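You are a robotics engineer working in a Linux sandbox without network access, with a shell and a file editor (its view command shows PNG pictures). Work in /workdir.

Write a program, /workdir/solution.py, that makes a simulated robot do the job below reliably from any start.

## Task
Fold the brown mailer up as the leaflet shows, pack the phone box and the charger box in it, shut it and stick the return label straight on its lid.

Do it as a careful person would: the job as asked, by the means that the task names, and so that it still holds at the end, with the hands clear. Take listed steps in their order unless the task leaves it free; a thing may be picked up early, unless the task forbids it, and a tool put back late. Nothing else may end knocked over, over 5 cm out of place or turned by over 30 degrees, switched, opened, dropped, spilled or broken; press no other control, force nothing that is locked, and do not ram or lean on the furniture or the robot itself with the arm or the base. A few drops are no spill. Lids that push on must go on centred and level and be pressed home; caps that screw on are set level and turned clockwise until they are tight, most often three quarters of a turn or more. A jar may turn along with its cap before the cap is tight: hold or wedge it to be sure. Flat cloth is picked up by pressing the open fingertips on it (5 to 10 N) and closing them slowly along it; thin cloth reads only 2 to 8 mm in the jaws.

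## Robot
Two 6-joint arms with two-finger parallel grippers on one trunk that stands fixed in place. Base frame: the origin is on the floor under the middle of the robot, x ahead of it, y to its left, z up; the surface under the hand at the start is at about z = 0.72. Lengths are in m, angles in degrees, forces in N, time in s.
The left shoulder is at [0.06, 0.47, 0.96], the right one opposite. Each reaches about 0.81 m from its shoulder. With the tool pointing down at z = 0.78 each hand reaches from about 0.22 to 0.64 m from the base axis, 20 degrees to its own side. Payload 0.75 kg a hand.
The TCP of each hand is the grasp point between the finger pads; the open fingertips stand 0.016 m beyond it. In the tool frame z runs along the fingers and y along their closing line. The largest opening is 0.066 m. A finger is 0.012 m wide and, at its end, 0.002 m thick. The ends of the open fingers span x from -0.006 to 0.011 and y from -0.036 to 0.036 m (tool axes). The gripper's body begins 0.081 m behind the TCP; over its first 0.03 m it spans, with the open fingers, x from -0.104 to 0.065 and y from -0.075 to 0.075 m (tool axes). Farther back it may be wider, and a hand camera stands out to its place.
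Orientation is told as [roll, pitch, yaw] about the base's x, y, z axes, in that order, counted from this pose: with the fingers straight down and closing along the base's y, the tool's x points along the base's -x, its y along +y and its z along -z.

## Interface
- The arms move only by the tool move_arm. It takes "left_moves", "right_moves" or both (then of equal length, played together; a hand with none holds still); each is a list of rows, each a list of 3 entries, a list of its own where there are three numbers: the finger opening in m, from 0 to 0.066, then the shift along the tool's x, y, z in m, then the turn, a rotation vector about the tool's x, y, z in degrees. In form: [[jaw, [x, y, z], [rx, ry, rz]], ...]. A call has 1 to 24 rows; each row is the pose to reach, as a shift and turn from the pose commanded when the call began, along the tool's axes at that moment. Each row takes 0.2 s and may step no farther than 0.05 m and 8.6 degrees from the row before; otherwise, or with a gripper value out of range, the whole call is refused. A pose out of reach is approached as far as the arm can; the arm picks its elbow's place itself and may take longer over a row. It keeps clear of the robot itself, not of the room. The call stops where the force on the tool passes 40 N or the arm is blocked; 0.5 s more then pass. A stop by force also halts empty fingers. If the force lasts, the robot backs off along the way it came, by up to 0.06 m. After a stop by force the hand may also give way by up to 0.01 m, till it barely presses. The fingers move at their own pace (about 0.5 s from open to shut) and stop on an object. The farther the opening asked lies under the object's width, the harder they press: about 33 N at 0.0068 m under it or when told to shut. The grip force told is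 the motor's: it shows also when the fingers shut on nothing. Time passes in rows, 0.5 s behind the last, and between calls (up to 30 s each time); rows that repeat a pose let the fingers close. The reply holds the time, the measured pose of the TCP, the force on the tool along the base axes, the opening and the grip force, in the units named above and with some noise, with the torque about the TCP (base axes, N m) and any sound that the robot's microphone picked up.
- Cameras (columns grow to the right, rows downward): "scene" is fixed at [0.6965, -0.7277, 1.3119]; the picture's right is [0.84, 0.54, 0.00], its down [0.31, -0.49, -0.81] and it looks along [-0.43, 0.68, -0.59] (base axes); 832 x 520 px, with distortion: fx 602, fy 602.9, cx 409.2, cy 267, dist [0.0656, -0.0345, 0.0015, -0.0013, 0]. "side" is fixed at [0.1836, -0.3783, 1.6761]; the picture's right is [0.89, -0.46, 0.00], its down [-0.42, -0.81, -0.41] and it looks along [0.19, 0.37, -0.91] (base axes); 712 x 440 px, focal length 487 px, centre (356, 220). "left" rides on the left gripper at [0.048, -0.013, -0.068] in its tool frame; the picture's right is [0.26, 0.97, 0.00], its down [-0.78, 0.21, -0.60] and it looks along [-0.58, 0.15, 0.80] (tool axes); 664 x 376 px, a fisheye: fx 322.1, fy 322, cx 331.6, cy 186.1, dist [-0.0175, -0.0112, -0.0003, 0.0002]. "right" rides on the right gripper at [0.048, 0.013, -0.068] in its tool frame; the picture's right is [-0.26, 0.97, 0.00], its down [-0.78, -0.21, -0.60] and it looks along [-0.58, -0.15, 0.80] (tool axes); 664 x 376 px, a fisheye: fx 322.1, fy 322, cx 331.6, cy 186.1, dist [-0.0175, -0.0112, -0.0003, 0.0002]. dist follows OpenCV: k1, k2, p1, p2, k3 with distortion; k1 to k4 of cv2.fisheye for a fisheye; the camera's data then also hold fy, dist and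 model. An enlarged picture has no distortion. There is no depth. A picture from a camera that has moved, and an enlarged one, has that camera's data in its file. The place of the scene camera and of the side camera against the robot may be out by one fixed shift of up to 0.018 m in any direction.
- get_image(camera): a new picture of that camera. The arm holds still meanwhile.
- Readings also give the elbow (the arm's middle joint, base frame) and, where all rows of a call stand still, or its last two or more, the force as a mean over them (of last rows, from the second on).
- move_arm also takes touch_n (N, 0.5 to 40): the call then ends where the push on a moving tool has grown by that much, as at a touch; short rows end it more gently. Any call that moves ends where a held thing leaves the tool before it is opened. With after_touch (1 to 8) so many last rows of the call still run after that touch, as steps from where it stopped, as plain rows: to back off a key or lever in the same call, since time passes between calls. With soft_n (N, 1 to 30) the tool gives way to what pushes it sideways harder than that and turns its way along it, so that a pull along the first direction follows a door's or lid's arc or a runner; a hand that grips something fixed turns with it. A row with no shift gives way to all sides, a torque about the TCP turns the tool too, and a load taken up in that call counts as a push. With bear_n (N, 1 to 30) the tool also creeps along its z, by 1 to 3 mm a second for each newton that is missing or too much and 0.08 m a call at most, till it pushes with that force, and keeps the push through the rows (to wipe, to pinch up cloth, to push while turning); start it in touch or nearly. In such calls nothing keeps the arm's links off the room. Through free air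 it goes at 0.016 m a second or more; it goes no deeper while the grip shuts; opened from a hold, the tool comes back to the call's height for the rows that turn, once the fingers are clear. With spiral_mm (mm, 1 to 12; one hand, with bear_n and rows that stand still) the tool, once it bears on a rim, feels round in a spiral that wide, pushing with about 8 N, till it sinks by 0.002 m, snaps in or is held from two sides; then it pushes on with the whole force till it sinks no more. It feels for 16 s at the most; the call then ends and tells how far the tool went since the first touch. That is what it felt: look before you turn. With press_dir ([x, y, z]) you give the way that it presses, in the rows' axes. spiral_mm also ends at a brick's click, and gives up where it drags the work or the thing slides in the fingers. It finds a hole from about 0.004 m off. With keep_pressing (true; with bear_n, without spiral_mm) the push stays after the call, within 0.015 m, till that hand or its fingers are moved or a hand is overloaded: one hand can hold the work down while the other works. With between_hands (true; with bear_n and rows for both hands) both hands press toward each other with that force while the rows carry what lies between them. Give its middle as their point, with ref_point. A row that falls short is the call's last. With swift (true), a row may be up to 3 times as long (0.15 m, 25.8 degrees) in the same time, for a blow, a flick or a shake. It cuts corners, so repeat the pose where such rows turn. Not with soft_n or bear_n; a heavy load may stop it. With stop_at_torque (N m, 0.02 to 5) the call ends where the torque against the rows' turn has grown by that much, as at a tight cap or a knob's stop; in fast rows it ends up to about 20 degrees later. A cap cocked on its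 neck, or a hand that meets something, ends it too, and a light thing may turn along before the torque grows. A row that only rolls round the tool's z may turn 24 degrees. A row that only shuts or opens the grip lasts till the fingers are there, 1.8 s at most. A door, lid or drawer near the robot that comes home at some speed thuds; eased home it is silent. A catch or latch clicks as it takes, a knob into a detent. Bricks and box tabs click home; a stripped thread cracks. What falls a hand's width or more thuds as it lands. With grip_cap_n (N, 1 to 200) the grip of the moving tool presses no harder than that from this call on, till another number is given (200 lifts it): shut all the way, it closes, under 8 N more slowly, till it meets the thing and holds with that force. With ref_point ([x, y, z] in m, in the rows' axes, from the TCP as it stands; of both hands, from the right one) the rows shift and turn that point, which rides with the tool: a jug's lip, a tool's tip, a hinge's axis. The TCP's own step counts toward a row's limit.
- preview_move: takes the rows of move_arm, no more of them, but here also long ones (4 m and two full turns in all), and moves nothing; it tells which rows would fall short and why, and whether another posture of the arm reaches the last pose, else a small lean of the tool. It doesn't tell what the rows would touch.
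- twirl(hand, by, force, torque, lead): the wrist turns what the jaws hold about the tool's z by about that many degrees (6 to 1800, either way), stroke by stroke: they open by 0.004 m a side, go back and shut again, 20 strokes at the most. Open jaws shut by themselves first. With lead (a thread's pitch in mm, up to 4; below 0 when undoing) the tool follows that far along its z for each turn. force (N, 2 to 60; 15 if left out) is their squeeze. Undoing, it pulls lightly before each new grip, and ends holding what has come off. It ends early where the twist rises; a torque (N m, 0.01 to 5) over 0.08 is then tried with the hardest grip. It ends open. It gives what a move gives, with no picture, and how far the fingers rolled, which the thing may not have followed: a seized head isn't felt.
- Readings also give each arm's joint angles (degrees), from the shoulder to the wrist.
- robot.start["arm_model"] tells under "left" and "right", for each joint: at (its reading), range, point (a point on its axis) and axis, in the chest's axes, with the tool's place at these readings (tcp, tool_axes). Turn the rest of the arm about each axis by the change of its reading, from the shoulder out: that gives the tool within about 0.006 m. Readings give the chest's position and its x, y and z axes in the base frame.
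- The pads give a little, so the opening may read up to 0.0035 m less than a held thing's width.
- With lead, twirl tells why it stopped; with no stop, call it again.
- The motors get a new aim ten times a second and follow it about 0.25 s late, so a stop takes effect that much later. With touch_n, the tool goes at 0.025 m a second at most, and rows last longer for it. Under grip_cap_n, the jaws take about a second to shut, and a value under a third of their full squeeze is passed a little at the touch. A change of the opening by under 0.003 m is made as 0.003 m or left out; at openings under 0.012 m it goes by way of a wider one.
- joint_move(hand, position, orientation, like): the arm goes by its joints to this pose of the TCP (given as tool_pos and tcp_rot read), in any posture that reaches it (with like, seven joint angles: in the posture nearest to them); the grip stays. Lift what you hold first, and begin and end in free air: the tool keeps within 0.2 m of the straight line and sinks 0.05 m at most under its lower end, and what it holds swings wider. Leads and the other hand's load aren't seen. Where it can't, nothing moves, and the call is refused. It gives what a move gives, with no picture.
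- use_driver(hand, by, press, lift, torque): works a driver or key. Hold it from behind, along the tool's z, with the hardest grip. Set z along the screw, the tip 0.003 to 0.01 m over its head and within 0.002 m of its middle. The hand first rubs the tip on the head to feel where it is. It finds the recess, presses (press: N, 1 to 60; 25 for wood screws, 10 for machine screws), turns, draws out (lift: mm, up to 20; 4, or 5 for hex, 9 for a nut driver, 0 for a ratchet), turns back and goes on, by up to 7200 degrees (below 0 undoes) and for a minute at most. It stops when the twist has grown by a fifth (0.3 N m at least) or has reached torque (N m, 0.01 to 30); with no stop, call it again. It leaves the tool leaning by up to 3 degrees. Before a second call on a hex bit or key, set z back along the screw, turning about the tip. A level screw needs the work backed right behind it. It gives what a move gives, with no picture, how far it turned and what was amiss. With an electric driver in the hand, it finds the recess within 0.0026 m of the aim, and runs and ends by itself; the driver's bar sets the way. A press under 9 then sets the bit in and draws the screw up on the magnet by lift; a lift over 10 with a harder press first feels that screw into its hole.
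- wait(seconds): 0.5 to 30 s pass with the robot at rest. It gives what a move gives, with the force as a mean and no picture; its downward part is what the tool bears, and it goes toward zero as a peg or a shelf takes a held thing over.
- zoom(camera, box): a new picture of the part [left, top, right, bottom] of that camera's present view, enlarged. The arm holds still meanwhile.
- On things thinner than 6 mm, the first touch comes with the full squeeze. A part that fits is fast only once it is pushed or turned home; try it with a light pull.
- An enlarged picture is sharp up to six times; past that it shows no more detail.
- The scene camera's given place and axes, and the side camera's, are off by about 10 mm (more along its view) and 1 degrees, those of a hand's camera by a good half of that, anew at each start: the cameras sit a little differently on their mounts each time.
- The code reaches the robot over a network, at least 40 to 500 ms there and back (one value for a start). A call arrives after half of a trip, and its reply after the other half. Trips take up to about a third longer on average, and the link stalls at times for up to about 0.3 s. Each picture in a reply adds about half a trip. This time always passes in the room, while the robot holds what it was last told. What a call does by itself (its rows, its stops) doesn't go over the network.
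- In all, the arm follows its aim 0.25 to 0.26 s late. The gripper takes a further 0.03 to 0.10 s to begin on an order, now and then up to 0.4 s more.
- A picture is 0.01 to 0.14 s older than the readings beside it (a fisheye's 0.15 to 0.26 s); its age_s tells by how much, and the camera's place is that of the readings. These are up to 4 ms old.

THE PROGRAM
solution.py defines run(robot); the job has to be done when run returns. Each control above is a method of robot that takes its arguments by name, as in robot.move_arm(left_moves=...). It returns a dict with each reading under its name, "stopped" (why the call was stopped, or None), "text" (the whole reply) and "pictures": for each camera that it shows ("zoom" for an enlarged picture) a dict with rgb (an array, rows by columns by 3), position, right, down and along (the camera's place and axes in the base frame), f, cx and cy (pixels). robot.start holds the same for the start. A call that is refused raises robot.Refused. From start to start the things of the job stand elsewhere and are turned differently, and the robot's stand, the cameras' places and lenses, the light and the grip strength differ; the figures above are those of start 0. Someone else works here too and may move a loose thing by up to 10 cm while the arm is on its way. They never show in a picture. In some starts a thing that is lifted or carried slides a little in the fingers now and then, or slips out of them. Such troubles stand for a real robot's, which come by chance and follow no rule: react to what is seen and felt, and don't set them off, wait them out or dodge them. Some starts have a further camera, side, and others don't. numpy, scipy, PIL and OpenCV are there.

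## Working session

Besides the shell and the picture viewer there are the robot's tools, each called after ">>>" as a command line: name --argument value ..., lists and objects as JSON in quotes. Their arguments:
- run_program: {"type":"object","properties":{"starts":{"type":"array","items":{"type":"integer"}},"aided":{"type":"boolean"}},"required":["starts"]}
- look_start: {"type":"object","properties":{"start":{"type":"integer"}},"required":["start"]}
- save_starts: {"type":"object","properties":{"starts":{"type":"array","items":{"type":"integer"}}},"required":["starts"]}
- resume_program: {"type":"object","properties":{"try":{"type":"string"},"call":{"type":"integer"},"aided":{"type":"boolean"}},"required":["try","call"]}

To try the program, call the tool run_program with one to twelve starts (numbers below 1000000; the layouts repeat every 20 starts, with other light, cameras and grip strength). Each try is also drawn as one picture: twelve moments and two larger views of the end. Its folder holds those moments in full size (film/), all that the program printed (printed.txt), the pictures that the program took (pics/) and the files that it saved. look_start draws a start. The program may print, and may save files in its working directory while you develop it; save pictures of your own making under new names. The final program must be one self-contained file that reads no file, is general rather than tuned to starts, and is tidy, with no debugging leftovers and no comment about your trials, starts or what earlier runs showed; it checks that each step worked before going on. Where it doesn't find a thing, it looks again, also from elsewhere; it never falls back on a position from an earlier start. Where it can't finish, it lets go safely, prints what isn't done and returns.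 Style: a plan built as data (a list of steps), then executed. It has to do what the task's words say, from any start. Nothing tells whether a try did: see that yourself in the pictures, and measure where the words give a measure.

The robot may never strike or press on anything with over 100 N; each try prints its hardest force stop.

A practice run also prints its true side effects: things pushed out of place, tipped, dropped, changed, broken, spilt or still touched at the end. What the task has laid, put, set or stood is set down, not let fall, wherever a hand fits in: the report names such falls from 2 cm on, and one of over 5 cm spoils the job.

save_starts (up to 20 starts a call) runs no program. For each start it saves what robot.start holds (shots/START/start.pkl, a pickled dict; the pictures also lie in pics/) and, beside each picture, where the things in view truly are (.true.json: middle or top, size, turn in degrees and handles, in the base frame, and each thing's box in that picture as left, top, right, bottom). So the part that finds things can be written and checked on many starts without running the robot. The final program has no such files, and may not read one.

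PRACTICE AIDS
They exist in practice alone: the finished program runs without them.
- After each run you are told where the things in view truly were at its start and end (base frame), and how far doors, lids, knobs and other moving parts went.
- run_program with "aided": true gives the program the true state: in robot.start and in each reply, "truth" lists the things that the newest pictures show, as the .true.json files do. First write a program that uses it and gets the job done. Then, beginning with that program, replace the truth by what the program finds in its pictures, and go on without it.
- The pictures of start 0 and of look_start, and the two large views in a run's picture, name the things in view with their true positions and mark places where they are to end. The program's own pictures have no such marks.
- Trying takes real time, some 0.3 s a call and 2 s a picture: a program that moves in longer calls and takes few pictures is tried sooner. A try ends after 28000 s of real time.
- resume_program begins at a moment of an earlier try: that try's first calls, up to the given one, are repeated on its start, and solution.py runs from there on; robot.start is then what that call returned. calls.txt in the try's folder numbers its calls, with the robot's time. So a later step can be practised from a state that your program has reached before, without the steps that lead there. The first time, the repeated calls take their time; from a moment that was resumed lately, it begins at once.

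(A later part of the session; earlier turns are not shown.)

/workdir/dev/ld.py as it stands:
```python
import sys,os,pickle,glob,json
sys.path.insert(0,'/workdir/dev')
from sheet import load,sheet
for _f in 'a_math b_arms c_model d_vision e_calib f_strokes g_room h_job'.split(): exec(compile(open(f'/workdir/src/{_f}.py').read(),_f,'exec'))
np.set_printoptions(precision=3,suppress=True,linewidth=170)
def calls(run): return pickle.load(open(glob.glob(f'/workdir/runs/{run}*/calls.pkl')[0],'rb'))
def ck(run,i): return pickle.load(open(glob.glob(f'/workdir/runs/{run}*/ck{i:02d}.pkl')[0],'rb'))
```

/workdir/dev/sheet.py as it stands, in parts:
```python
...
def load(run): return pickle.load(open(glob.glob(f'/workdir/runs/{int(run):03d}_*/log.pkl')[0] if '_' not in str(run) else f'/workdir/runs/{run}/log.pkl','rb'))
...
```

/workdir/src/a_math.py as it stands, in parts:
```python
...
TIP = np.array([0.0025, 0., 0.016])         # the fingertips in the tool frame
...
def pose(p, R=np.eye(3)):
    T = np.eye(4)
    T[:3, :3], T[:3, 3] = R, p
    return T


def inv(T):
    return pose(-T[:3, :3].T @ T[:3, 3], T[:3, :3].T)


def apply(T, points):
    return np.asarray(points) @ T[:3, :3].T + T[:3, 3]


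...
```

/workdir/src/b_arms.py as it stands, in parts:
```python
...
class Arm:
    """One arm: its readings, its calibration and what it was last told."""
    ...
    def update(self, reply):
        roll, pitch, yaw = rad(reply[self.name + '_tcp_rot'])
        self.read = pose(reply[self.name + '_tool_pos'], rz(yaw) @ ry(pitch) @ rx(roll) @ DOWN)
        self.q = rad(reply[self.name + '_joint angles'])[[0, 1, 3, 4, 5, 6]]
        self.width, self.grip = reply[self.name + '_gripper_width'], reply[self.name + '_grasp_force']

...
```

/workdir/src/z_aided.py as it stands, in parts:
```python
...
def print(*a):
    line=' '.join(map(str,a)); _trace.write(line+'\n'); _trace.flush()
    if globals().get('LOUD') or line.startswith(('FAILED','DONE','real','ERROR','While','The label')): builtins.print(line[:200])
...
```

```bash
cd /workdir/runs; for s in 6 3 5; do echo == $s; cat 076_start$s/trace.txt | cut -c1-190; done
```

```text
== 6
0 find the mailer @1
  blank [0.254 0.12  0.262] 0.85
  misses [0.2 0.5 0.6 0.6 0.3 0.8 0.4 0.3 0.4 0.4 2.4 0.6 0.2 0.3 0.2]
    seen charger [0.339 0.321] -49.0
    seen phone [0.467 0.36 ] -172.0
  108s #18  | moved [0 0] 0 
1 find the boxes and the label @61
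    seen label [ 0.441 -0.177] 9.0
2 raise the front wall @72
  plan 53 opt0 [0.33 0.12] -4 tow=1 gap 2 margin 4 lee 9
   ! 150 row 6 (left hand):  at 43 N 
While trying to raise the front wall: stopped in row 6 (left hand): the force on the tool passed its limit at 43 N (the readings are from after the stop); the commanded pose is now the measu
    at [('raise_wall', 1676), ('make_room', 1600), ('perform', 420)] call 82 t 150 #23
  171s #25  | moved [0 0] 0 
  plan 53 opt0 [0.33 0.12] -4 tow=1 gap 2 margin 4 lee 9
   ! 195 row 5 (left hand):  at 46 N 
While trying to raise the front wall: stopped in row 5 (left hand): the force on the tool passed its limit at 46 N (the readings are from after the stop); the commanded pose is now the measu
    at [('raise_wall', 1676), ('make_room', 1600), ('perform', 420)] call 106 t 195 #27
  216s #29  | moved [0 0] 0 
  plan 53 opt0 [0.33 0.12] -4 tow=1 gap 2 margin 4 lee 9
   ! 240 row 7 (left hand):  at 45 N 
While trying to raise the front wall: stopped in row 7 (left hand): the force on the tool passed its limit at 45 N (the readings are from after the stop); the commanded pose is now the measu
    at [('raise_wall', 1676), ('make_room', 1600), ('perform', 420)] call 130 t 240 #31
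  260s #33  | moved [0 1] 0 
  plan 53 opt0 [0.33 0.12] -4 tow=1 gap 2 margin 4 lee 9
   ! 283 row 5 (left hand):  at 48 N 
While trying to raise the front wall: stopped in row 5 (left hand): the force on the tool passed its limit at 48 N (the readings are from after the stop); the commanded pose is now the measu
    at [('raise_wall', 1676), ('make_room', 1600), ('perform', 420)] call 154 t 283 #35
  305s #37  | moved [0 0] 0 
FAILED raise the front wall
real 158
== 3
0 find the mailer @1
  blank [ 0.254 -0.004  0.419] 0.71
While trying to find the mailer: the blank is not where it was first seen
    at [('survey', 1651)] call 56 t 82 #18
  blank [0.302 0.024 0.419] 0.71
  misses [0.3 0.3 0.2 0.4 0.1 0.4 0.3 0.4 0.4 0.3 0.4 0.7 0.3 0.3 0.3 0.4]
    seen charger [0.287 0.278] -111.0
  169s #38  | moved [0 0] 0 
1 find the boxes and the label @119
    seen label [ 0.415 -0.242] 16.0
    seen phone [0.608 0.262] 71.0
2 raise the front wall @135
  plan 40 opt0 [0.335 0.06 ] -24 tow=0 gap 12 margin 0 lee 5
    seen charger [0.301 0.301] 92.0
  232s #44  | moved [-3 -4] 2 
  plan 49 opt0 [0.331 0.058] -23 tow=None gap 2 margin 4 lee 10
  256s #46 front_earL=14 | moved [3 0] 1 
  343s #48 front=87 front_earL=-1 front_earR=-11 | moved [1 1] 0 
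3 raise the back wall @199
  plan 7 opt0 [0.32 0.03] -8 tow=0 gap 22 margin 5 lee 8
  368s #50  | moved [0 1] 0 
  plan 7 opt0 [0.32  0.031] -8 tow=None gap 22 margin 4 lee 8
  394s #52 back_earL=18 | moved [ 2 -5] 1 
  485s #54 back=86 back_earL=-4 back_earR=-7 | moved [-6 -1] 2 
4 loosen the left side @257
  plan 25 opt0 [0.315 0.026] -6 tow=None gap 12 margin 8 lee 23
  508s #56 innerL=11 | moved [ 0 -1] 0 
5 loosen the right side @270
  plan 14 opt0 [0.39 0.03] -20 tow=0 gap 22 margin 7 lee 12
  536s #58 back=81 | moved [1 0] 0 m0.7
  plan 23 opt0 [0.391 0.03 ] -20 tow=None gap 18 margin 8 lee 12
  558s #60 innerR=9 | moved [1 1] -1 m0.6
6 fold the right ears in @302
  plan 44 opt0 [0.405 0.17 ] 4 tow=0 gap 22 margin 46 lee 4
  586s #62  | moved [0 0] 0 m1.0
  plan 43 opt0 [0.405 0.17 ] 4 tow=None gap 22 margin 48 lee 4
  646s #64 front=81 front_earR=89 back_earR=87 | moved [5 1] 4 m1.3
7 fold the left ears in @348
  plan 3 opt0 [0.35 0.04] -8 tow=0 gap 22 margin 24 lee 8
  676s #66  | moved [-1  1] 0 
  plan 22 opt0 [0.349 0.041] -8 tow=None gap 12 margin 24 lee 8
  734s #68 front=88 back=85 front_earL=89 back_earL=85 innerR=13 | moved [ 0 -1] 0 
8 roll the left side over @393
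  plan 22 opt0 [0.349 0.04 ] -8 tow=None gap 12 margin 23 lee 8
   ! 788 heard: click, click
  808s #70 front_earL=9 outerL=92 topL=87 innerL=94 | moved [1 3] 0  front_earL!90
  831s #72 front_earL=85 | moved [-1  2] 0  topL!93 innerL!87
9 roll the right side over @438
  plan 32 opt0 [0.34 0.12] -4 tow=0 gap 18 margin 8 lee 9
  860s #74 back=89 front_earL=90 back_earL=90 innerL=90 | moved [ 0 -1] 0 
  plan 32 opt0 [0.34 0.12] -4 tow=None gap 18 margin 9 lee 9
   ! 920 heard: click, click
  940s #76 front_earR=85 outerR=92 topR=100 innerR=86 | moved [-1 -3] 0  topR!83 innerR!97
  962s #78  | moved [ 0 -1] 0  topR!90
10 pack the phone box @504
  968s #80 front_earR=90 topR=90 | moved [0 1] 0 
  plan 0 opt0 [0.36 0.03] 0 tow=0 gap 92 margin 14 lee 8
    seen charger [0.302 0.31 ] -87.0
  995s #82  | moved [-2  3] 0 
  plan 0 opt0 [0.359 0.033] -0 tow=None gap 95 margin 12 lee 8
    grasp 4 -0.0 58
While trying to pack the phone box: the left hand does not hold what it should
    at [('pack', 1766), ('perform', 420), ('do_feel', 448)] call 539 t 1015 #85
    seen phone [0.681 0.247] 76.0
  1027s #87  | moved [0 0] 0 
  1031s #89  | moved [0 0] 0 
  plan 0 opt0 [0.359 0.033] -0 tow=None gap 95 margin 12 lee 8
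While trying to pack the phone box: a pose is out of the left arm's reach
    at [('pack', 1764), ('<lambda>', 1903), ('_', 1942)] call 555 t 1031 #91
  1038s #93  | moved [0 0] 0 
  1043s #95  | moved [0 0] 0 
  plan 0 opt0 [0.359 0.033] -0 tow=None gap 95 margin 12 lee 8
While trying to pack the phone box: a pose is out of the left arm's reach
    at [('pack', 1764), ('<lambda>', 1903), ('_', 1942)] call 568 t 1043 #97
  1050s #99  | moved [0 0] 0 
  1055s #101  | moved [0 0] 0 
  plan 1 opt0 [0.359 0.033] -0 tow=None gap 95 margin 12 lee 8
While trying to pack the phone box: a pose is out of the left arm's reach
    at [('pack', 1764), ('<lambda>', 1903), ('_', 1942)] call 581 t 1055 #103
  1062s #105  | moved [0 0] 0 
FAILED pack the phone box
real 591
== 5
0 find the mailer @1
  blank [ 0.314  0.024 -0.367] 0.70
While trying to find the mailer: the blank is not where it was first seen
    at [('survey', 1651)] call 56 t 76 #18
  blank [ 0.282  0.048 -0.524] 0.70
  misses [0.4 0.9 0.7 0.4 0.2 0.5 0.3 0.4 0.3 0.2 0.7 0.3 0.2 0.2 0.5 0.3]
    seen charger [0.409 0.297] 105.0
    seen phone [0.505 0.262] 86.0
  155s #38  | moved [-1  0] 0 
1 find the boxes and the label @119
    seen label [ 0.424 -0.301] -12.0
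2 raise the front wall @127
  plan 4 opt0 [0.325 0.03 ] -12 tow=0 gap 28 margin 6 lee 16
  202s #42  | moved [-4 -8] 2 
  plan 19 opt0 [0.32  0.023] -10 tow=None gap 32 margin 1 lee 17
  225s #44 front_earL=14 | moved [1 0] 0 
  314s #46 front=87 front_earL=-1 front_earR=-7 | moved [ 1 -1] -1 
3 raise the back wall @192
  plan 21 opt0 [0.315 0.   ] 0 tow=0 gap 22 margin 7 lee 3
  337s #48  | moved [1 1] -1 
  plan 21 opt0 [0.316 0.001] -1 tow=None gap 22 margin 7 lee 3
  359s #50 back_earL=18 | moved [ 1 -2] 1 
  446s #52 back=86 back_earL=-1 back_earR=-10 | moved [-4  1] 1 
4 loosen the left side @244
  plan 1 opt0 [0.345 0.04 ] 4 tow=0 gap 22 margin 15 lee 22
  471s #54 front_earR=-11 | moved [0 1] -1 
  plan 10 opt0 [0.345 0.042] 3 tow=None gap 18 margin 17 lee 22
  491s #56 innerL=15 | moved [ 2 -3] 1 
5 loosen the right side @274
  plan 21 opt0 [0.348 0.039] 4 tow=None gap 18 margin 38 lee 16
  512s #58  | moved [3 7] -1 
  plan 3 opt0 [ 0.345 -0.02 ] -4 tow=0 gap 22 margin 15 lee 24
  537s #60 back=82 | moved [1 1] 0 
  plan 10 opt0 [ 0.346 -0.019] -4 tow=None gap 18 margin 16 lee 24
  557s #62 innerR=9 | moved [2 3] -1 
6 fold the right ears in @317
  plan 14 opt0 [0.355 0.06 ] 16 tow=0 gap 23 margin 25 lee 8
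    seen charger [0.408 0.287] -74.0
  583s #64  | moved [0 0] 0 m1.0
  plan 14 opt0 [0.355 0.061] 16 tow=None gap 22 margin 25 lee 8
  640s #66 front=83 front_earR=89 back_earR=89 | moved [ 3 -1] 3 
7 fold the left ears in @364
  plan 8 opt0 [ 0.34 -0.02] 4 tow=0 gap 23 margin 7 lee 9
    seen charger [0.4   0.298] -97.0
  663s #68  | moved [1 0] 0 
  plan 8 opt0 [ 0.341 -0.019] 4 tow=None gap 25 margin 9 lee 9
   ! 694 left hand out of reach: row 6 (row 6: the arm would meet the robot's body; short by 0.017 m and 1.0 degrees)
   ! 695 left hand out of reach: row 1 (row 1: the arm would meet the robot's body; short by 0.013 m and 2.0 degrees)
   ! 697 left hand out of reach: row 1 (row 1: the arm would meet the robot's body; short by 0.016 m and 2.0 degrees)
  712s #70 back=86 back_earL=88 | moved [3 1] -2 
  plan 8 opt0 [ 0.343 -0.018] 2 tow=None gap 29 margin 16 lee 9
   ! 730 left hand out of reach: row 7 (row 7: the arm would meet the robot's body; short by 0.005 m and 0.0 degrees)
   ! 734 row 15 (right hand):  at 40 N 
While trying to fold the left ears in: stopped in row 15 (right hand): the force on the tool passed its limit at 40 N (the readings are from after the stop); the commanded pose is now the me
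    at [('fold_ears', 1698), ('work', 1607), ('perform', 420)] call 413 t 734 #72
  752s #74 back=82 front_earL=92 | moved [4 2] -6 
8 roll the left side over @427
  plan 7 opt0 [ 0.347 -0.016] -4 tow=None gap 26 margin 25 lee 7
  823s #76 front_earL=83 back_earL=78 outerL=90 topL=75 innerL=104 | moved [-1  2] 0  back_earL!90
   ! 835 heard: click, click
  846s #78 front=89 back=88 front_earL=87 topL=80 | moved [-1  2] 0  topL!89 innerL!90 back_earL!90
9 roll the right side over @471
  plan 9 opt0 [0.38 0.02] -12 tow=0 gap 22 margin 6 lee 11
  872s #80 back_earL=90 topL=90 innerL=90 | moved [-1 -1] -1 
  plan 20 opt0 [0.379 0.019] -13 tow=None gap 28 margin 2 lee 11
   ! 925 heard: click, click
  945s #82 front_earR=84 back_earR=83 outerR=92 topR=88 innerR=100 | moved [0 0] 0  topR!81
  967s #84  | moved [-1 -2] 0  innerR!85
10 pack the phone box @534
  972s #86 front_earR=90 back_earR=90 innerR=90 | moved [0 1] 0 
  plan 0 opt0 [0.36 0.03] 0 tow=0 gap 89 margin 14 lee 8
  997s #88  | moved [-1 -1] 0 
  plan 0 opt0 [0.36  0.029] 0 tow=None gap 96 margin 14 lee 9
    grasp 0 -0.0 58
  1039s #91  | moved [0 3] 0 
    in box: phone 0.86 [10.  7.] 90.3
11 pack the charger box @585
  1044s #93  | moved [0 0] 0 
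    in box: charger 0.47 [ 7. -1.] 90.0
  plan 3 opt0 [0.36 0.01] 0 tow=0 gap 99 margin 14 lee 10
  1069s #95  | moved [-1 -1] 0 
  plan 3 opt0 [0.359 0.01 ] -0 tow=None gap 99 margin 13 lee 10
    seen charger [0.408 0.284] -76.0
    grasp 0 -0.0 40
  1104s #98  | moved [4 0] 0 
    in box: charger 0.80 [-6.  5.] -90.7
12 fold the wings in @632
  plan 2 opt0 [0.363 0.009] -0 tow=None gap 99 margin 17 lee 10
  1186s #100 lid=68 wingL=84 wingR=87 | moved [0 5] 0 
13 crease the tuck flap @676
  plan 3 opt0 [0.364 0.014] -0 tow=None gap 99 margin 39 lee 15
  1245s #102 lid=48 tuck=59 | moved [ 2 -2] 0 
14 tuck the flap in @704
  1285s #104 lid=78 tuck=92 | moved [0 0] 0 
15 shut the lid @727
  1308s #106 lid=92 tuck=85 | moved [0 1] 0 
16 stick the label on @741
  1312s #108  | moved [0 0] 0 
    in box: stuck label 0.32 [-86.  32.] -110.1
    skew None
  plan 0 opt0 [0.39 0.  ] 0 tow=0 gap 99 margin 16 lee 13
  1342s #111  | moved [-25   2] -1 
  plan 0 opt0 [0.39 0.  ] 0 tow=0 gap 99 margin 16 lee 13
  1367s #113  | moved [-25   2] -1 
  plan 0 opt0 [0.39 0.  ] 0 tow=0 gap 99 margin 16 lee 13
  1389s #115  | moved [-25   2] -1 
  plan 328 opt0 [0.366 0.003] -1 tow=None gap 99 margin -9 lee 17
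   ! 1430 right hand out of reach: row 1 (row 1: the arm would meet the robot's body; short by 0.014 m and 1.0 degrees)
   ! 1438 right hand out of reach: row 1 (row 1: the arm would meet the robot's body; short by 0.016 m and 2.0 degrees)
  1442s #119  | moved [14 -6] 7 
    in box: stuck label 0.88 [  2. -27.] -171.6
    skew 1.8243660633902437
  1474s #121  | moved [0 0] 0 
    in box: stuck label 0.88 [  3. -27.] -171.1
    skew 1.954084409738357
DONE @ 854
real 820
```

View /workdir/runs/076_start5/film.png

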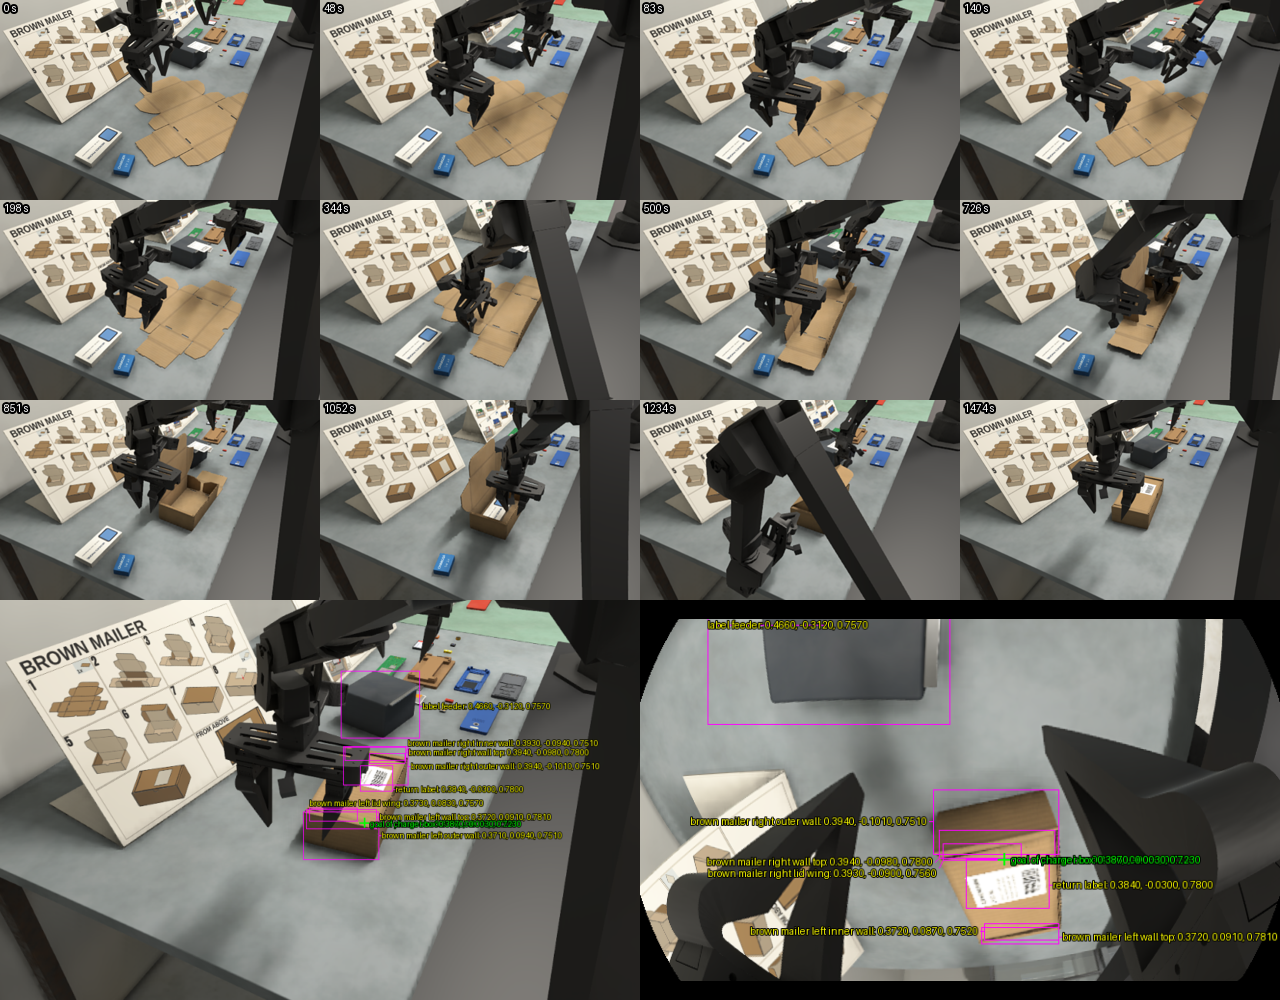

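```bash
cd /workdir; cat dev/sheet.py dev/calls.py; python3 dev/calls.py 076_start6 125 155; python3 dev/sheet.py 076_start6 2 600 "[21,22,23,24]"
```

```text
import sys,pickle,glob,numpy as np,cv2
def load(run): return pickle.load(open(glob.glob(f'/workdir/runs/{int(run):03d}_*/log.pkl')[0] if '_' not in str(run) else f'/workdir/runs/{run}/log.pkl','rb'))
def sheet(ims,cols,w,out='/workdir/pics/t.png'):
    ims=[cv2.resize(i,(w,int(w*ims[0].shape[0]/ims[0].shape[1])),interpolation=cv2.INTER_AREA) for i in ims]
    while len(ims)%cols: ims.append(np.zeros_like(ims[0]))
    cv2.imwrite(out,np.vstack([np.hstack(ims[i:i+cols]) for i in range(0,len(ims),cols)])[...,::-1])
if __name__=='__main__':
    L=load(sys.argv[1])
    if len(sys.argv)==2:
        print(' | '.join(f"{i}:{'LR'[e['side']<0]}{'*' if e.get('look') else ''} {e['t']:.0f}" for i,e in enumerate(L)))
    else:
        ims=[]
        for i in eval(sys.argv[4]):
            im=L[i]['c']['rgb'].copy(); cv2.putText(im,f"{i} {'LR'[L[i]['side']<0]} {L[i]['t']:.0f}",(5,25),0,0.8,(255,255,0),2); ims.append(im)
        sheet(ims,int(sys.argv[2]),int(sys.argv[3]))
import sys,pickle,glob,numpy as np
C=pickle.load(open(glob.glob(f'/workdir/runs/{sys.argv[1]}*/calls.pkl')[0],'rb')); lo,hi=map(float,sys.argv[2:4])
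for n,name,tag,kw,r in C:
    if lo<=r['time']<=hi:
        who=''.join(k[0]+str(len(v)) for k,v in kw.items() if k.endswith('moves')) or name[0]+kw.get('hand',' ')[0]
        print(n,f"{r['time']:.0f}",who,*[f"{h[0]}{(np.array(r[h+'_tool_pos'])*1e3-[0,0,720]).round().astype(int)}F{np.round(r[h+'_contact_force']).astype(int)}w{r[h+'_gripper_width']*1e3:.0f}/{r[h+'_grasp_force']:.0f}" for h in('left','right')],(r['stopped'] or '')[11:45])
70 126 w  l[264 354 181]F[-1  1  0]w66/0 r[ 370 -235  255]F[-3 -2 -1]w66/0 
72 130 jr l[264 354 181]F[0 1 0]w66/0 r[ 365 -133  250]F[-4 -5 -2]w66/0 
73 134 l1 l[265 353 181]F[ 0  0 -2]w0/26 r[ 365 -132  251]F[-3 -4 -2]w66/0 
74 135 jl l[211 296 161]F[ 4 -3 -1]w0/26 r[ 366 -132  251]F[-4 -4 -1]w66/0 
75 136 r1 l[211 296 160]F[ 4 -3  0]w0/26 r[ 364 -131  251]F[-2 -2  0]w0/25 
76 138 jr l[210 296 160]F[ 4 -1 -1]w0/26 r[310 -82 164]F[ 2  2 -1]w0/25 
77 142 l12r12 l[355 262  19]F[-2  2  3]w0/26 r[420  20  26]F[-7 -6  1]w0/26 
78 143 l2r2 l[354 258  21]F[ 3 -2 -4]w0/26 r[420  21  24]F[ 8  7 -4]w0/26 
79 145 l2r2 l[352 260  21]F[ 4 -2 -2]w0/26 r[418  19  23]F[ 8  8 -2]w0/26 
80 146 l2r2 l[351 260  19]F[-4  2  2]w0/26 r[419  19  26]F[ 3  2 -4]w0/26 
81 148 l4r4 l[353 260  16]F[-6  4 16]w0/26 r[420  19  19]F[ 1 -1  5]w0/26 
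82 150 l7r7 l[353 258  16]F[-7 10 14]w0/0 r[406  38  19]F[3 8 0]w0/26 row 6 (left hand): the force on th
83 152 w  l[353 258  16]F[-1 -1  5]w0/0 r[406  38  19]F[4 9 0]w0/26 
86 155 l3 l[358 257  24]F[ 1  0 -2]w0/0 r[406  38  19]F[4 8 0]w0/26 
```

View /workdir/runs/076_start6/film.png

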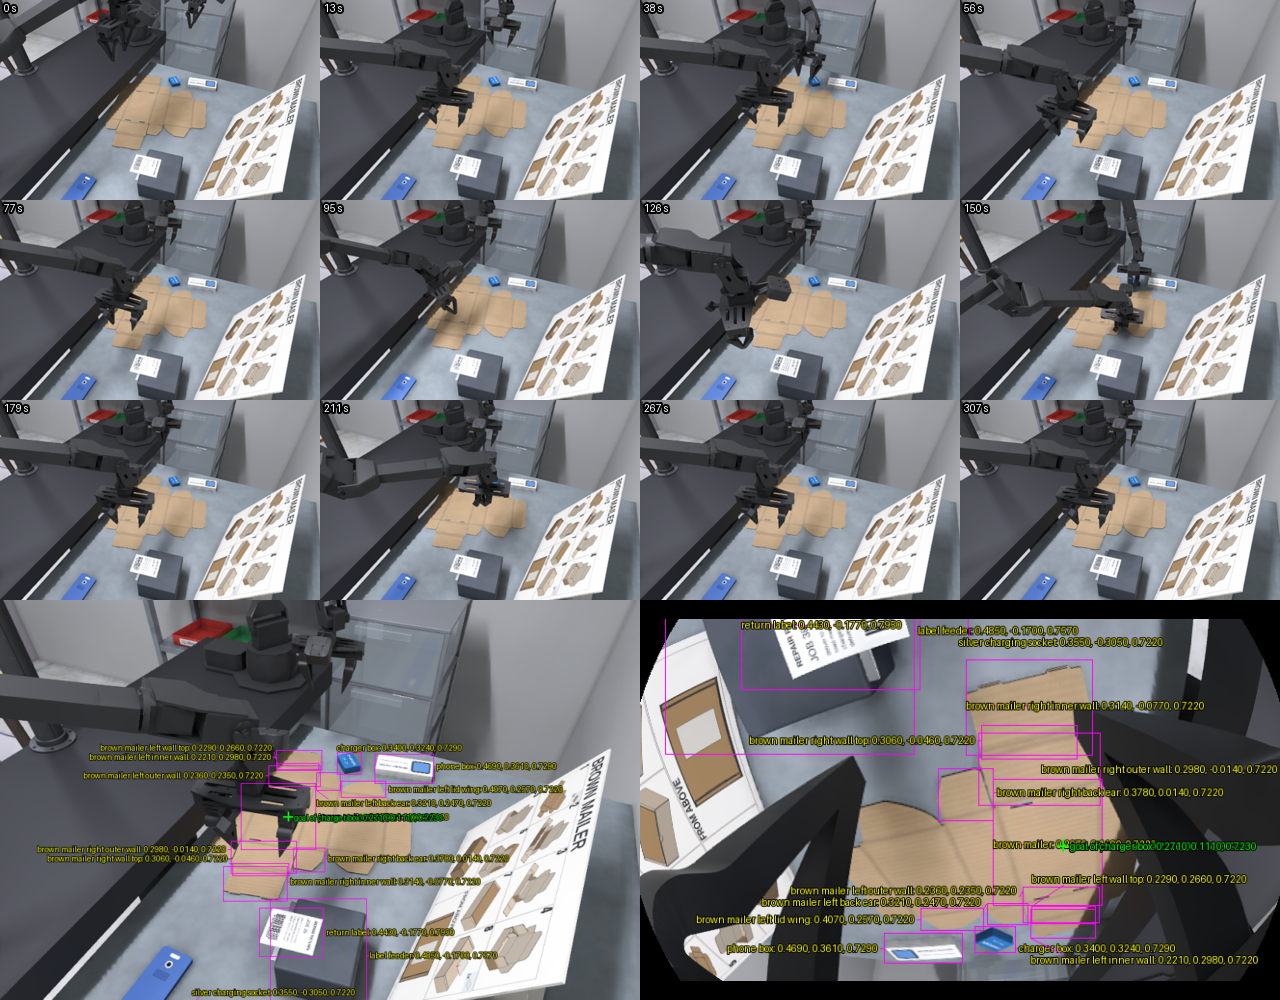

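View /workdir/pics/t.png

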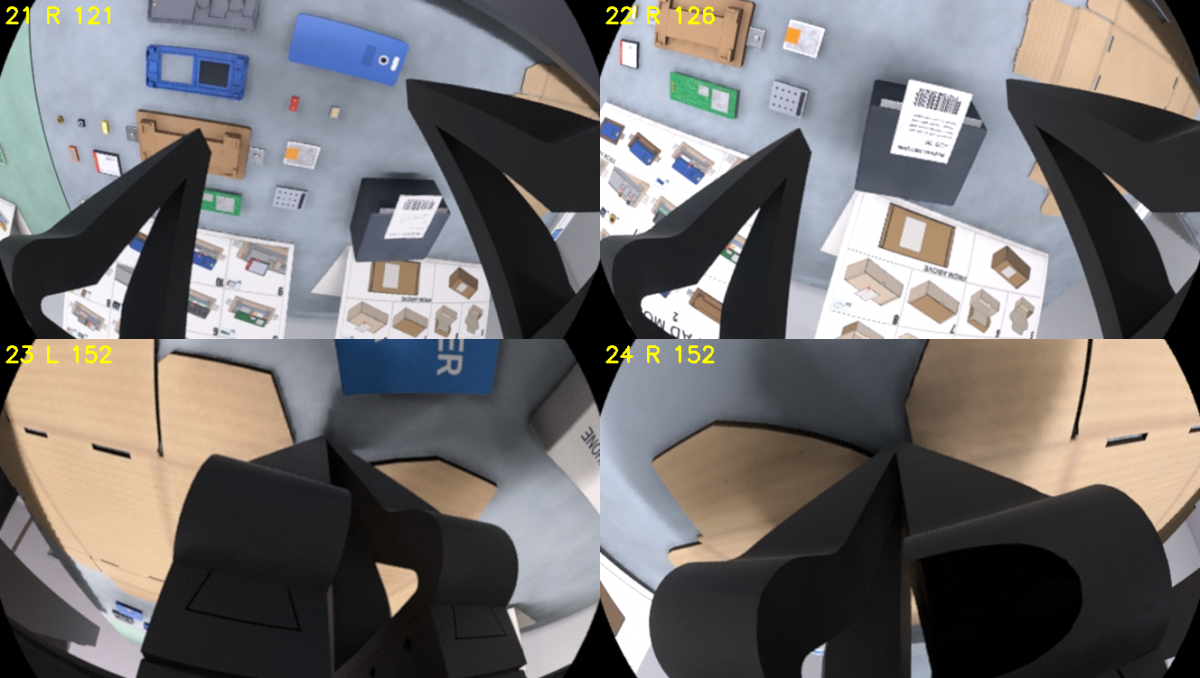

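```bash
cd /workdir; cat > /tmp/a.py <<'E'
exec(open('/workdir/dev/ld.py').read())
def tips(run,t0,t1,i):
    st=ck(run,i); arms={s:Arm(n) for s,n in ((1,'left'),(-1,'right'))}
    for s in arms: arms[s].calibration=st['cal'][s]
    for n,name,tag,kw,r in calls(run):
        if t0<=r['time']<=t1:
            out=''
            for s,a in arms.items():
                a.update(r); out+=f" {a.name[0]} {(apply(inv(st['job']['box'])@a.pose(),TIP)*1e3).round(1)} F{np.round(r[a.name+'_contact_force'])}"
            print(n,round(r['time']),out)
tips('076_start6',142,153,2); tips('076_start5',172,196,2); tips('076_start3',200,226,2)
E
python3 /tmp/a.py
```

```text
78 143  l [122.  120.6   7.3] F[ 3. -2. -4.] r [ 123.3 -121.6    5.7] F[ 8.  7. -4.]
79 145  l [120.6 123.1   7.5] F[ 4. -2. -2.] r [ 121.2 -122.9    4.8] F[ 8.  8. -2.]
80 146  l [120.2 124.    5.4] F[-4.  2.  2.] r [ 122.  -123.1    8.1] F[ 3.  2. -4.]
81 148  l [122.5 123.2   2.8] F[-6.  4. 16.] r [ 123.1 -123.3    1.5] F[ 1. -1.  5.]
82 150  l [121.8 121.6   2.7] F[-7. 10. 14.] r [ 114.5 -101.6    1.4] F[3. 8. 0.]
83 152  l [121.8 121.7   2.7] F[-1. -1.  5.] r [ 114.6 -101.7    1.5] F[4. 9. 0.]
131 172  l [-14.2 195.7 144.3] F[-2.  3.  1.] r [ -13.9 -190.3  147.6] F[ 1. -0.  2.]
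132 175  l [123.4 122.7   7.5] F[-5.  5.  2.] r [ 122.6 -123.2    6.9] F[-2. -3.  2.]
133 176  l [122.1 122.8   5.8] F[ 6. -5. -3.] r [ 122.6 -123.     7. ] F[-2. -3.  1.]
134 177  l [119.5 122.6   5.7] F[ 3. -4. -3.] r [ 122.6 -122.8    7. ] F[-2. -2.  2.]
135 178  l [126.3 121.8  11. ] F[ 4. -4. -3.] r [ 122.6 -122.5    6.9] F[-2. -3.  2.]
136 180  l [124.8 122.9   1.1] F[ 1. -1.  0.] r [ 122.4 -122.    -0.9] F[-1. -3.  4.]
137 182  l [116.2  91.9   0.1] F[2. 4. 1.] r [ 121.1 -105.9   -1. ] F[ -8. -13.   8.]
138 187  l [130.3 140.7   1.6] F[4. 3. 0.] r [176.  -49.   -1.1] F[-7. -8.  4.]
139 189  l [132.2 145.5   2.1] F[5. 1. 1.] r [185.7 -41.2  -1.1] F[-6. -7.  4.]
140 190  l [132.1 148.4   2. ] F[-3.  8.  4.] r [186.7 -42.4  -1.6] F[-7. -7.  2.]
141 191  l [133.1 149.9   2.4] F[-3.  9.  5.] r [187.6 -42.5  -1.2] F[ 2.  3. -1.]
142 192  l [133.8 150.    1.6] F[ 5. -2.  9.] r [189.1 -42.9  -1.6] F[ 2.  5. -2.]
143 194  l [129.7 156.   13. ] F[ 6. -5. -3.] r [193.7 -48.   13.5] F[ 4.  4. -4.]
144 196  l [-22.2 199.9 144.7] F[ 4. -4. -1.] r [  95.8 -171.6  144.9] F[ 4.  3. -0.]
140 203  l [121.7 124.3   6. ] F[-2.  2.  2.] r [ 122.9 -121.7    8.3] F[-7. -6.  2.]
141 204  l [122.2 122.7   6.6] F[-3.  3.  1.] r [ 122.3 -123.2    4.2] F[ 6.  7. -2.]
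142 205  l [122.2 122.4   6.6] F[-3.  3.  1.] r [ 122.4 -122.9    7.7] F[-1. -0. -2.]
143 207  l [122.6 121.3   0.6] F[-4.  4.  7.] r [ 123.4 -123.7    1.3] F[-2. -2.  1.]
144 209  l [121.3 104.3   0.2] F[-5. 14.  9.] r [110.6 -90.4  -0.5] F[ -6. -11.   3.]
145 214  l [177.6  42.1   0.9] F[-6.  5.  4.] r [  92.9 -132.9    0.3] F[ 6.  5. -2.]
146 218  l [205.8  -5.    0.9] F[-6.  8.  4.] r [  67.3 -138.7   -0.4] F[ 5.  3. -2.]
147 220  l [206.2  -5.1   0.9] F[-4.  5.  6.] r [  64.9 -140.     0.4] F[-2. -6. -2.]
148 221  l [209.1  -2.9   0.9] F[-5.  6.  4.] r [  65.2 -139.1    1.1] F[-1. -5. -3.]
149 222  l [210.4  -1.5   1. ] F[ 5. -4.  0.] r [  65.6 -136.3    2.2] F[-2. -3. -2.]
150 224  l [216.8   6.1  10.6] F[ 2. -2. -3.] r [  61.7 -142.6   13.6] F[ 4.  5. -3.]
```

```bash
cd /workdir; python3 dev/calls.py 076_start3 994 1020; python3 dev/sheet.py 076_start3 2 600 "[82,84,85,87]"; python3 - <<'E'
exec(open('/workdir/dev/ld.py').read())
L=load('076_start3')
for i in (36,44,82,84,85,87): print(i,L[i]['t'],[ (k,np.round(L[i]['truth'][k]['centre'],3),round(L[i]['truth'][k]['yaw']),k in L[i]['now']) for k in('phone box','charger box') if k in L[i]['truth']])
E
ls runs/076_start3 runs/076_start3/film
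```

```text
524 995 w  l[361 283 176]F[ 2  0 -2]w66/0 r[ 368 -214  181]F[ 4  3 -1]w66/0 
527 999 jl l[622 312 138]F[-9  2  0]w66/0 r[ 367 -214  181]F[3 3 0]w66/0 
528 1000 l1 l[623 312 132]F[-10   2  -1]w66/0 r[ 367 -214  181]F[3 2 0]w66/0 
529 1001 w  l[623 311 132]F[-8  1  0]w66/0 r[ 367 -214  181]F[ 3  3 -1]w66/0 
531 1004 l7 l[609 261  51]F[-7  3  2]w66/0 r[ 367 -214  181]F[ 3  3 -1]w66/0 
532 1005 l2 l[610 261  48]F[-9  3  1]w66/0 r[ 367 -214  181]F[3 2 0]w66/0 
533 1006 l2 l[608 262  46]F[ 7 -3 -3]w66/0 r[ 367 -214  182]F[ 2  2 -2]w66/0 
534 1007 l2 l[609 262  47]F[ 9 -3 -3]w66/0 r[ 367 -214  182]F[ 2  2 -1]w66/0 
535 1009 l5 l[609 264  22]F[-8  3  2]w66/0 r[ 367 -214  182]F[ 2  2 -1]w66/0 
536 1010 l2 l[612 261  21]F[-3  1  1]w66/0 r[ 367 -214  182]F[ 3  2 -1]w66/0 
537 1012 l2 l[610 260  19]F[-2  1  1]w66/0 r[ 367 -214  182]F[ 2  2 -1]w66/0 
538 1013 l2 l[609 261  19]F[ 4 -1  2]w66/0 r[ 366 -215  182]F[ 0  0 -1]w66/0 
539 1015 l5 l[609 261  18]F[-2  0  1]w0/19 r[ 366 -215  182]F[ 1  1 -2]w66/0 
540 1016 w  l[609 261  18]F[-2  1  1]w0/19 r[ 366 -215  182]F[ 1  1 -1]w66/0 
543 1018 l3 l[607 262  16]F[ 6 -3 -1]w0/20 r[ 366 -214  182]F[ 0  1 -1]w66/0 
36 151.7 [('phone box', array([0.612, 0.268, 0.729]), 71, True), ('charger box', array([0.291, 0.282, 0.729]), -110, True)]
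44 232.4 [('phone box', array([0.612, 0.268, 0.729]), 71, True), ('charger box', array([0.306, 0.306, 0.729]), -87, True)]
82 995.1 [('phone box', array([0.612, 0.268, 0.729]), 71, True), ('charger box', array([0.306, 0.306, 0.729]), -87, True)]
84 1001.2 [('phone box', array([0.612, 0.268, 0.729]), 71, True), ('charger box', array([0.306, 0.306, 0.729]), -87, True)]
85 1016.3 [('phone box', array([0.682, 0.254, 0.729]), 76, True), ('charger box', array([0.306, 0.306, 0.729]), -87, True)]
87 1026.9 [('phone box', array([0.682, 0.254, 0.729]), 76, True), ('charger box', array([0.306, 0.306, 0.729]), -87, True)]
runs/076_start3:
calls.pkl
calls.txt
ck00.pkl
ck01.pkl
ck02.pkl
ck03.pkl
ck04.pkl
ck05.pkl
ck06.pkl
ck07.pkl
ck08.pkl
ck09.pkl
ck10.pkl
film
film.png
log.pkl
pics
printed.txt
solution.py
trace.txt

runs/076_start3/film:
00_0s.png
01_35s.png
02_72s.png
03_114s.png
04_166s.png
05_233s.png
06_341s.png
07_490s.png
08_637s.png
09_788s.png
10_923s.png
11_1063s.png
```

View /workdir/pics/t.png

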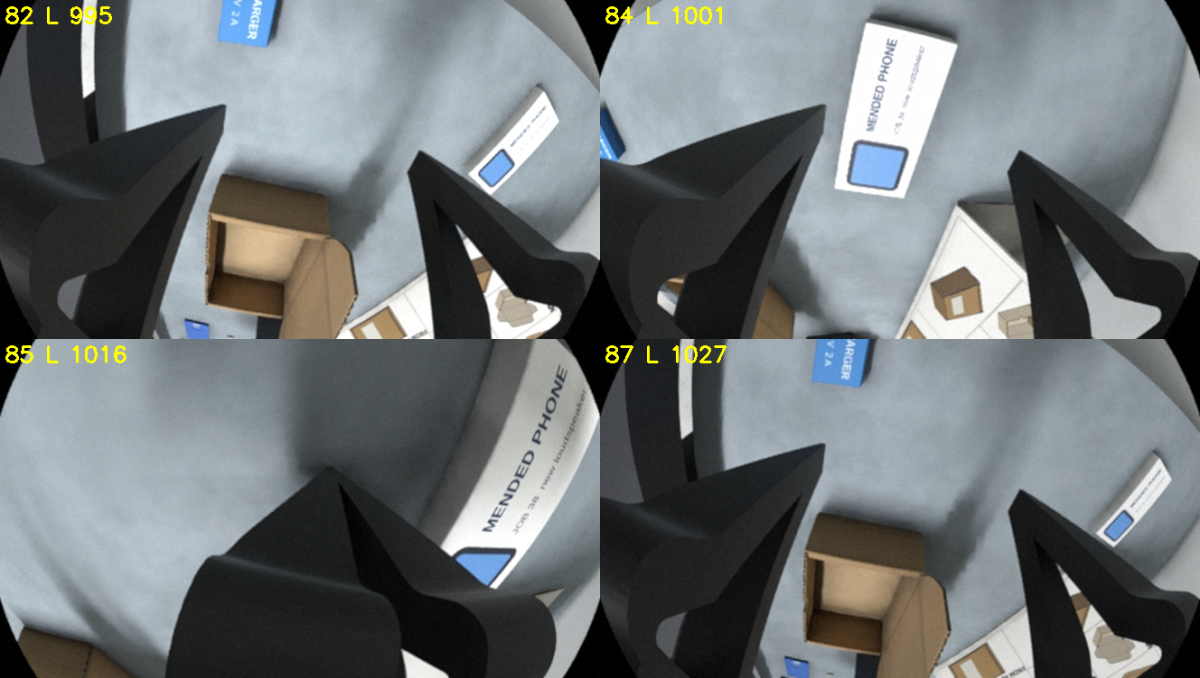

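```bash
cd /workdir; python3 dev/calls.py 076_start5 680 700;  python3 dev/calls.py 076_start5 724 736; python3 dev/calls.py 076_start5 1405 1442; python3 dev/sheet.py 076_start5 3 500 "[72,73,117,118,119,120]"; grep -h "meet" runs/07[0-5]*/trace.txt | cut -c1-120 | head -20
```

```text
387 681 l9 l[401 125  35]F[-3  1  2]w5/0 r[330 -50  20]F[-1 -2 22]w0/26 
388 686 l18 l[388  69  32]F[-5 16 11]w17/9 r[332 -52  20]F[-1 -4 27]w0/25 
389 688 l6 l[356  86  38]F[ 2 -2 -5]w46/0 r[331 -52  20]F[-2 -3 27]w0/26 
390 690 l7 l[295 178 154]F[ 2 -3 -3]w46/0 r[331 -52  20]F[ 0 -3 26]w0/26 
391 691 l1 l[294 179 153]F[ 1 -2 -2]w3/0 r[331 -52  20]F[-1 -2 25]w0/26 
392 693 jl l[299 182 151]F[-4  1  0]w3/0 r[331 -52  20]F[ 0 -2 26]w0/26 
393 694 l8 l[230 149  65]F[0 1 3]w3/0 r[331 -52  20]F[-1 -2 25]w0/26 
394 695 l19 l[231 149  64]F[0 3 2]w3/0 r[331 -52  20]F[ 0 -3 25]w0/25 
395 697 l15 l[231 149  64]F[-1  2  1]w12/0 r[331 -51  20]F[-1 -3 25]w0/26 
396 699 l6 l[301 179 158]F[ 0  0 -3]w46/0 r[331 -51  20]F[-1 -2 24]w0/25 
410 726 r12 l[311 184 152]F[0 1 0]w4/0 r[333 -48  29]F[-2 -4  3]w0/23 
411 728 r9 l[311 184 152]F[1 1 1]w4/0 r[332 -49  20]F[ 2  2 20]w0/23 
412 730 l8 l[234 127  41]F[-1  2  2]w4/0 r[332 -49  20]F[ 2  2 22]w0/23 
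413 734 l17 l[272  53  36]F[ 1 -4  0]w12/1 r[333 -47  22]F[-1  0  3]w10/0 row 15 (right hand): the force on 
414 735 w  l[273  56  35]F[ 1 -3  0]w12/1 r[333 -47  22]F[1 2 0]w0/0 
811 1405 jr l[399 245 182]F[0 1 0]w66/0 r[343 -24 183]F[-1 -5  0]w0/33 
812 1408 r7 l[399 245 182]F[-1  2  0]w66/0 r[340 -25 120]F[1 0 2]w0/33 
813 1408 r2 l[399 245 182]F[-1  1  0]w66/0 r[340 -23 122]F[ 0 -4  2]w0/34 
814 1410 w  l[399 245 182]F[-2  0  0]w66/0 r[340 -23 122]F[-1 -3  1]w0/33 
817 1414 r14 l[399 245 182]F[0 1 0]w66/0 r[325 -25  80]F[ 1 -1  1]w0/33 
818 1415 l1 l[399 245 183]F[1 1 1]w0/26 r[325 -25  80]F[ 1 -2  2]w0/33 
819 1416 jl l[360 200 156]F[ 0 -1  2]w0/26 r[325 -25  80]F[ 1 -1  2]w0/33 
820 1420 l14 l[392 -13  75]F[-5  6  2]w0/26 r[325 -25  79]F[ 1 -1  2]w0/33 
821 1421 l2 l[392 -18  78]F[-4  5  1]w0/26 r[325 -25  79]F[ 0 -1  1]w0/33 
822 1422 l2 l[391 -16  74]F[ 6 -6 -3]w0/26 r[325 -25  79]F[ 1 -1  2]w0/33 
823 1423 l2 l[391 -17  77]F[ 1  1 -2]w0/26 r[325 -25  79]F[ 1 -1  2]w0/33 
824 1424 l6 l[393 -18  73]F[-2  0 13]w0/26 r[325 -25  79]F[ 1 -1  0]w0/33 
825 1426 r5 l[392 -18  72]F[-2  0 12]w0/26 r[324 -25  78]F[ 1 -2  2]w10/0 
826 1429 r9 l[392 -18  72]F[-1  0 13]w0/26 r[302 -24  79]F[ 2  5 -3]w10/0 
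827 1430 r5 l[392 -18  72]F[-1  0 12]w0/26 r[302 -24  79]F[ 1  6 -3]w10/0 
828 1431 l5 l[390 -19  83]F[ 5 -4 -3]w0/26 r[302 -24  79]F[ 2  4 -3]w10/0 
829 1434 l11 l[358 203 155]F[ 4 -3 -2]w0/26 r[302 -24  80]F[ 1  4 -3]w10/0 
830 1435 l1 l[357 206 154]F[ 2 -2 -3]w66/0 r[302 -24  80]F[ 0  4 -3]w10/0 
831 1437 jl l[375 250 175]F[ 2  1 -3]w66/0 r[302 -24  80]F[ 1  4 -2]w10/0 
832 1438 r1 l[375 250 175]F[ 0  0 -3]w66/0 r[302 -25  79]F[ 0  5 -3]w66/0 
833 1440 jr l[376 250 175]F[ 0  0 -2]w66/0 r[ 368 -242  182]F[4 3 0]w66/0 
834 1442 w  l[376 250 176]F[ 1  0 -2]w66/0 r[ 367 -241  182]F[3 2 0]w66/0 
   ! 155 left hand out of reach: row 9 (row 9: the arm would meet the robot's body; short by 0.021 m and 0.0 degrees)
   ! 156 left hand out of reach: row 3 (row 3: the arm would meet the robot's body; short by 0.004 m and 0.0 degrees)
   ! 157 left hand out of reach: row 1 (row 1: the arm would meet the robot's body; short by 0.007 m and 1.0 degrees)
   ! 158 left hand out of reach: row 1 (row 1: the arm would meet the robot's body; short by 0.005 m and 1.0 degrees)
   ! 159 left hand out of reach: row 3 (row 3: the arm would meet the robot's body; short by 0.002 m and 5.0 degrees)
   ! 250 left hand out of reach: row 9 (row 9: the arm would meet the robot's body; short by 0.011 m and 0.0 degrees)
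   ! 252 left hand out of reach: row 4 (row 4: the arm would meet the robot's body; short by 0.006 m and 0.0 degrees)
   ! 253 left hand out of reach: row 1 (row 1: the arm would meet the robot's body; short by 0.004 m and 1.0 degrees)
   ! 254 left hand out of reach: row 1 (row 1: the arm would meet the robot's body; short by 0.003 m and 1.0 degrees)
   ! 298 left hand out of reach: row 9 (row 9: the arm would meet the robot's body; short by 0.01 m and 0.0 degrees)
   ! 299 left hand out of reach: row 3 (row 3: the arm would meet the robot's body; short by 0.003 m and 0.0 degrees)
   ! 300 left hand out of reach: row 2 (row 2: the arm would meet the robot's body; short by 0.012 m and 1.0 degrees)
   ! 301 left hand out of reach: row 2 (row 2: the arm would meet the robot's body; short by 0.009 m and 3.0 degrees)
   ! 342 left hand out of reach: row 1 (row 1: the arm would meet the robot's body; short by 0.006 m and 1.0 degrees)
   ! 343 left hand out of reach: row 1 (row 1: the arm would meet the robot's body; short by 0.004 m and 1.0 degrees)
   ! 344 left hand out of reach: row 1 (row 1: the arm would meet the robot's body; short by 0.003 m and 0.0 degrees)
   ! 345 left hand out of reach: row 1 (row 1: the arm would meet the robot's body; short by 0.005 m and 0.0 degrees)
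   ! 562 right hand out of reach: row 18 (row 18: the arm would meet the robot's body; short by 0.004 m and 1.0 degrees)
   ! 591 left hand out of reach: row 8 (row 8: the arm would meet the robot's body; short by 0.006 m and 1.0 degrees)
   ! 676 right hand out of reach: row 7 (row 7: the arm would meet the robot's body; short by 0.011 m and 0.0 degrees)
```

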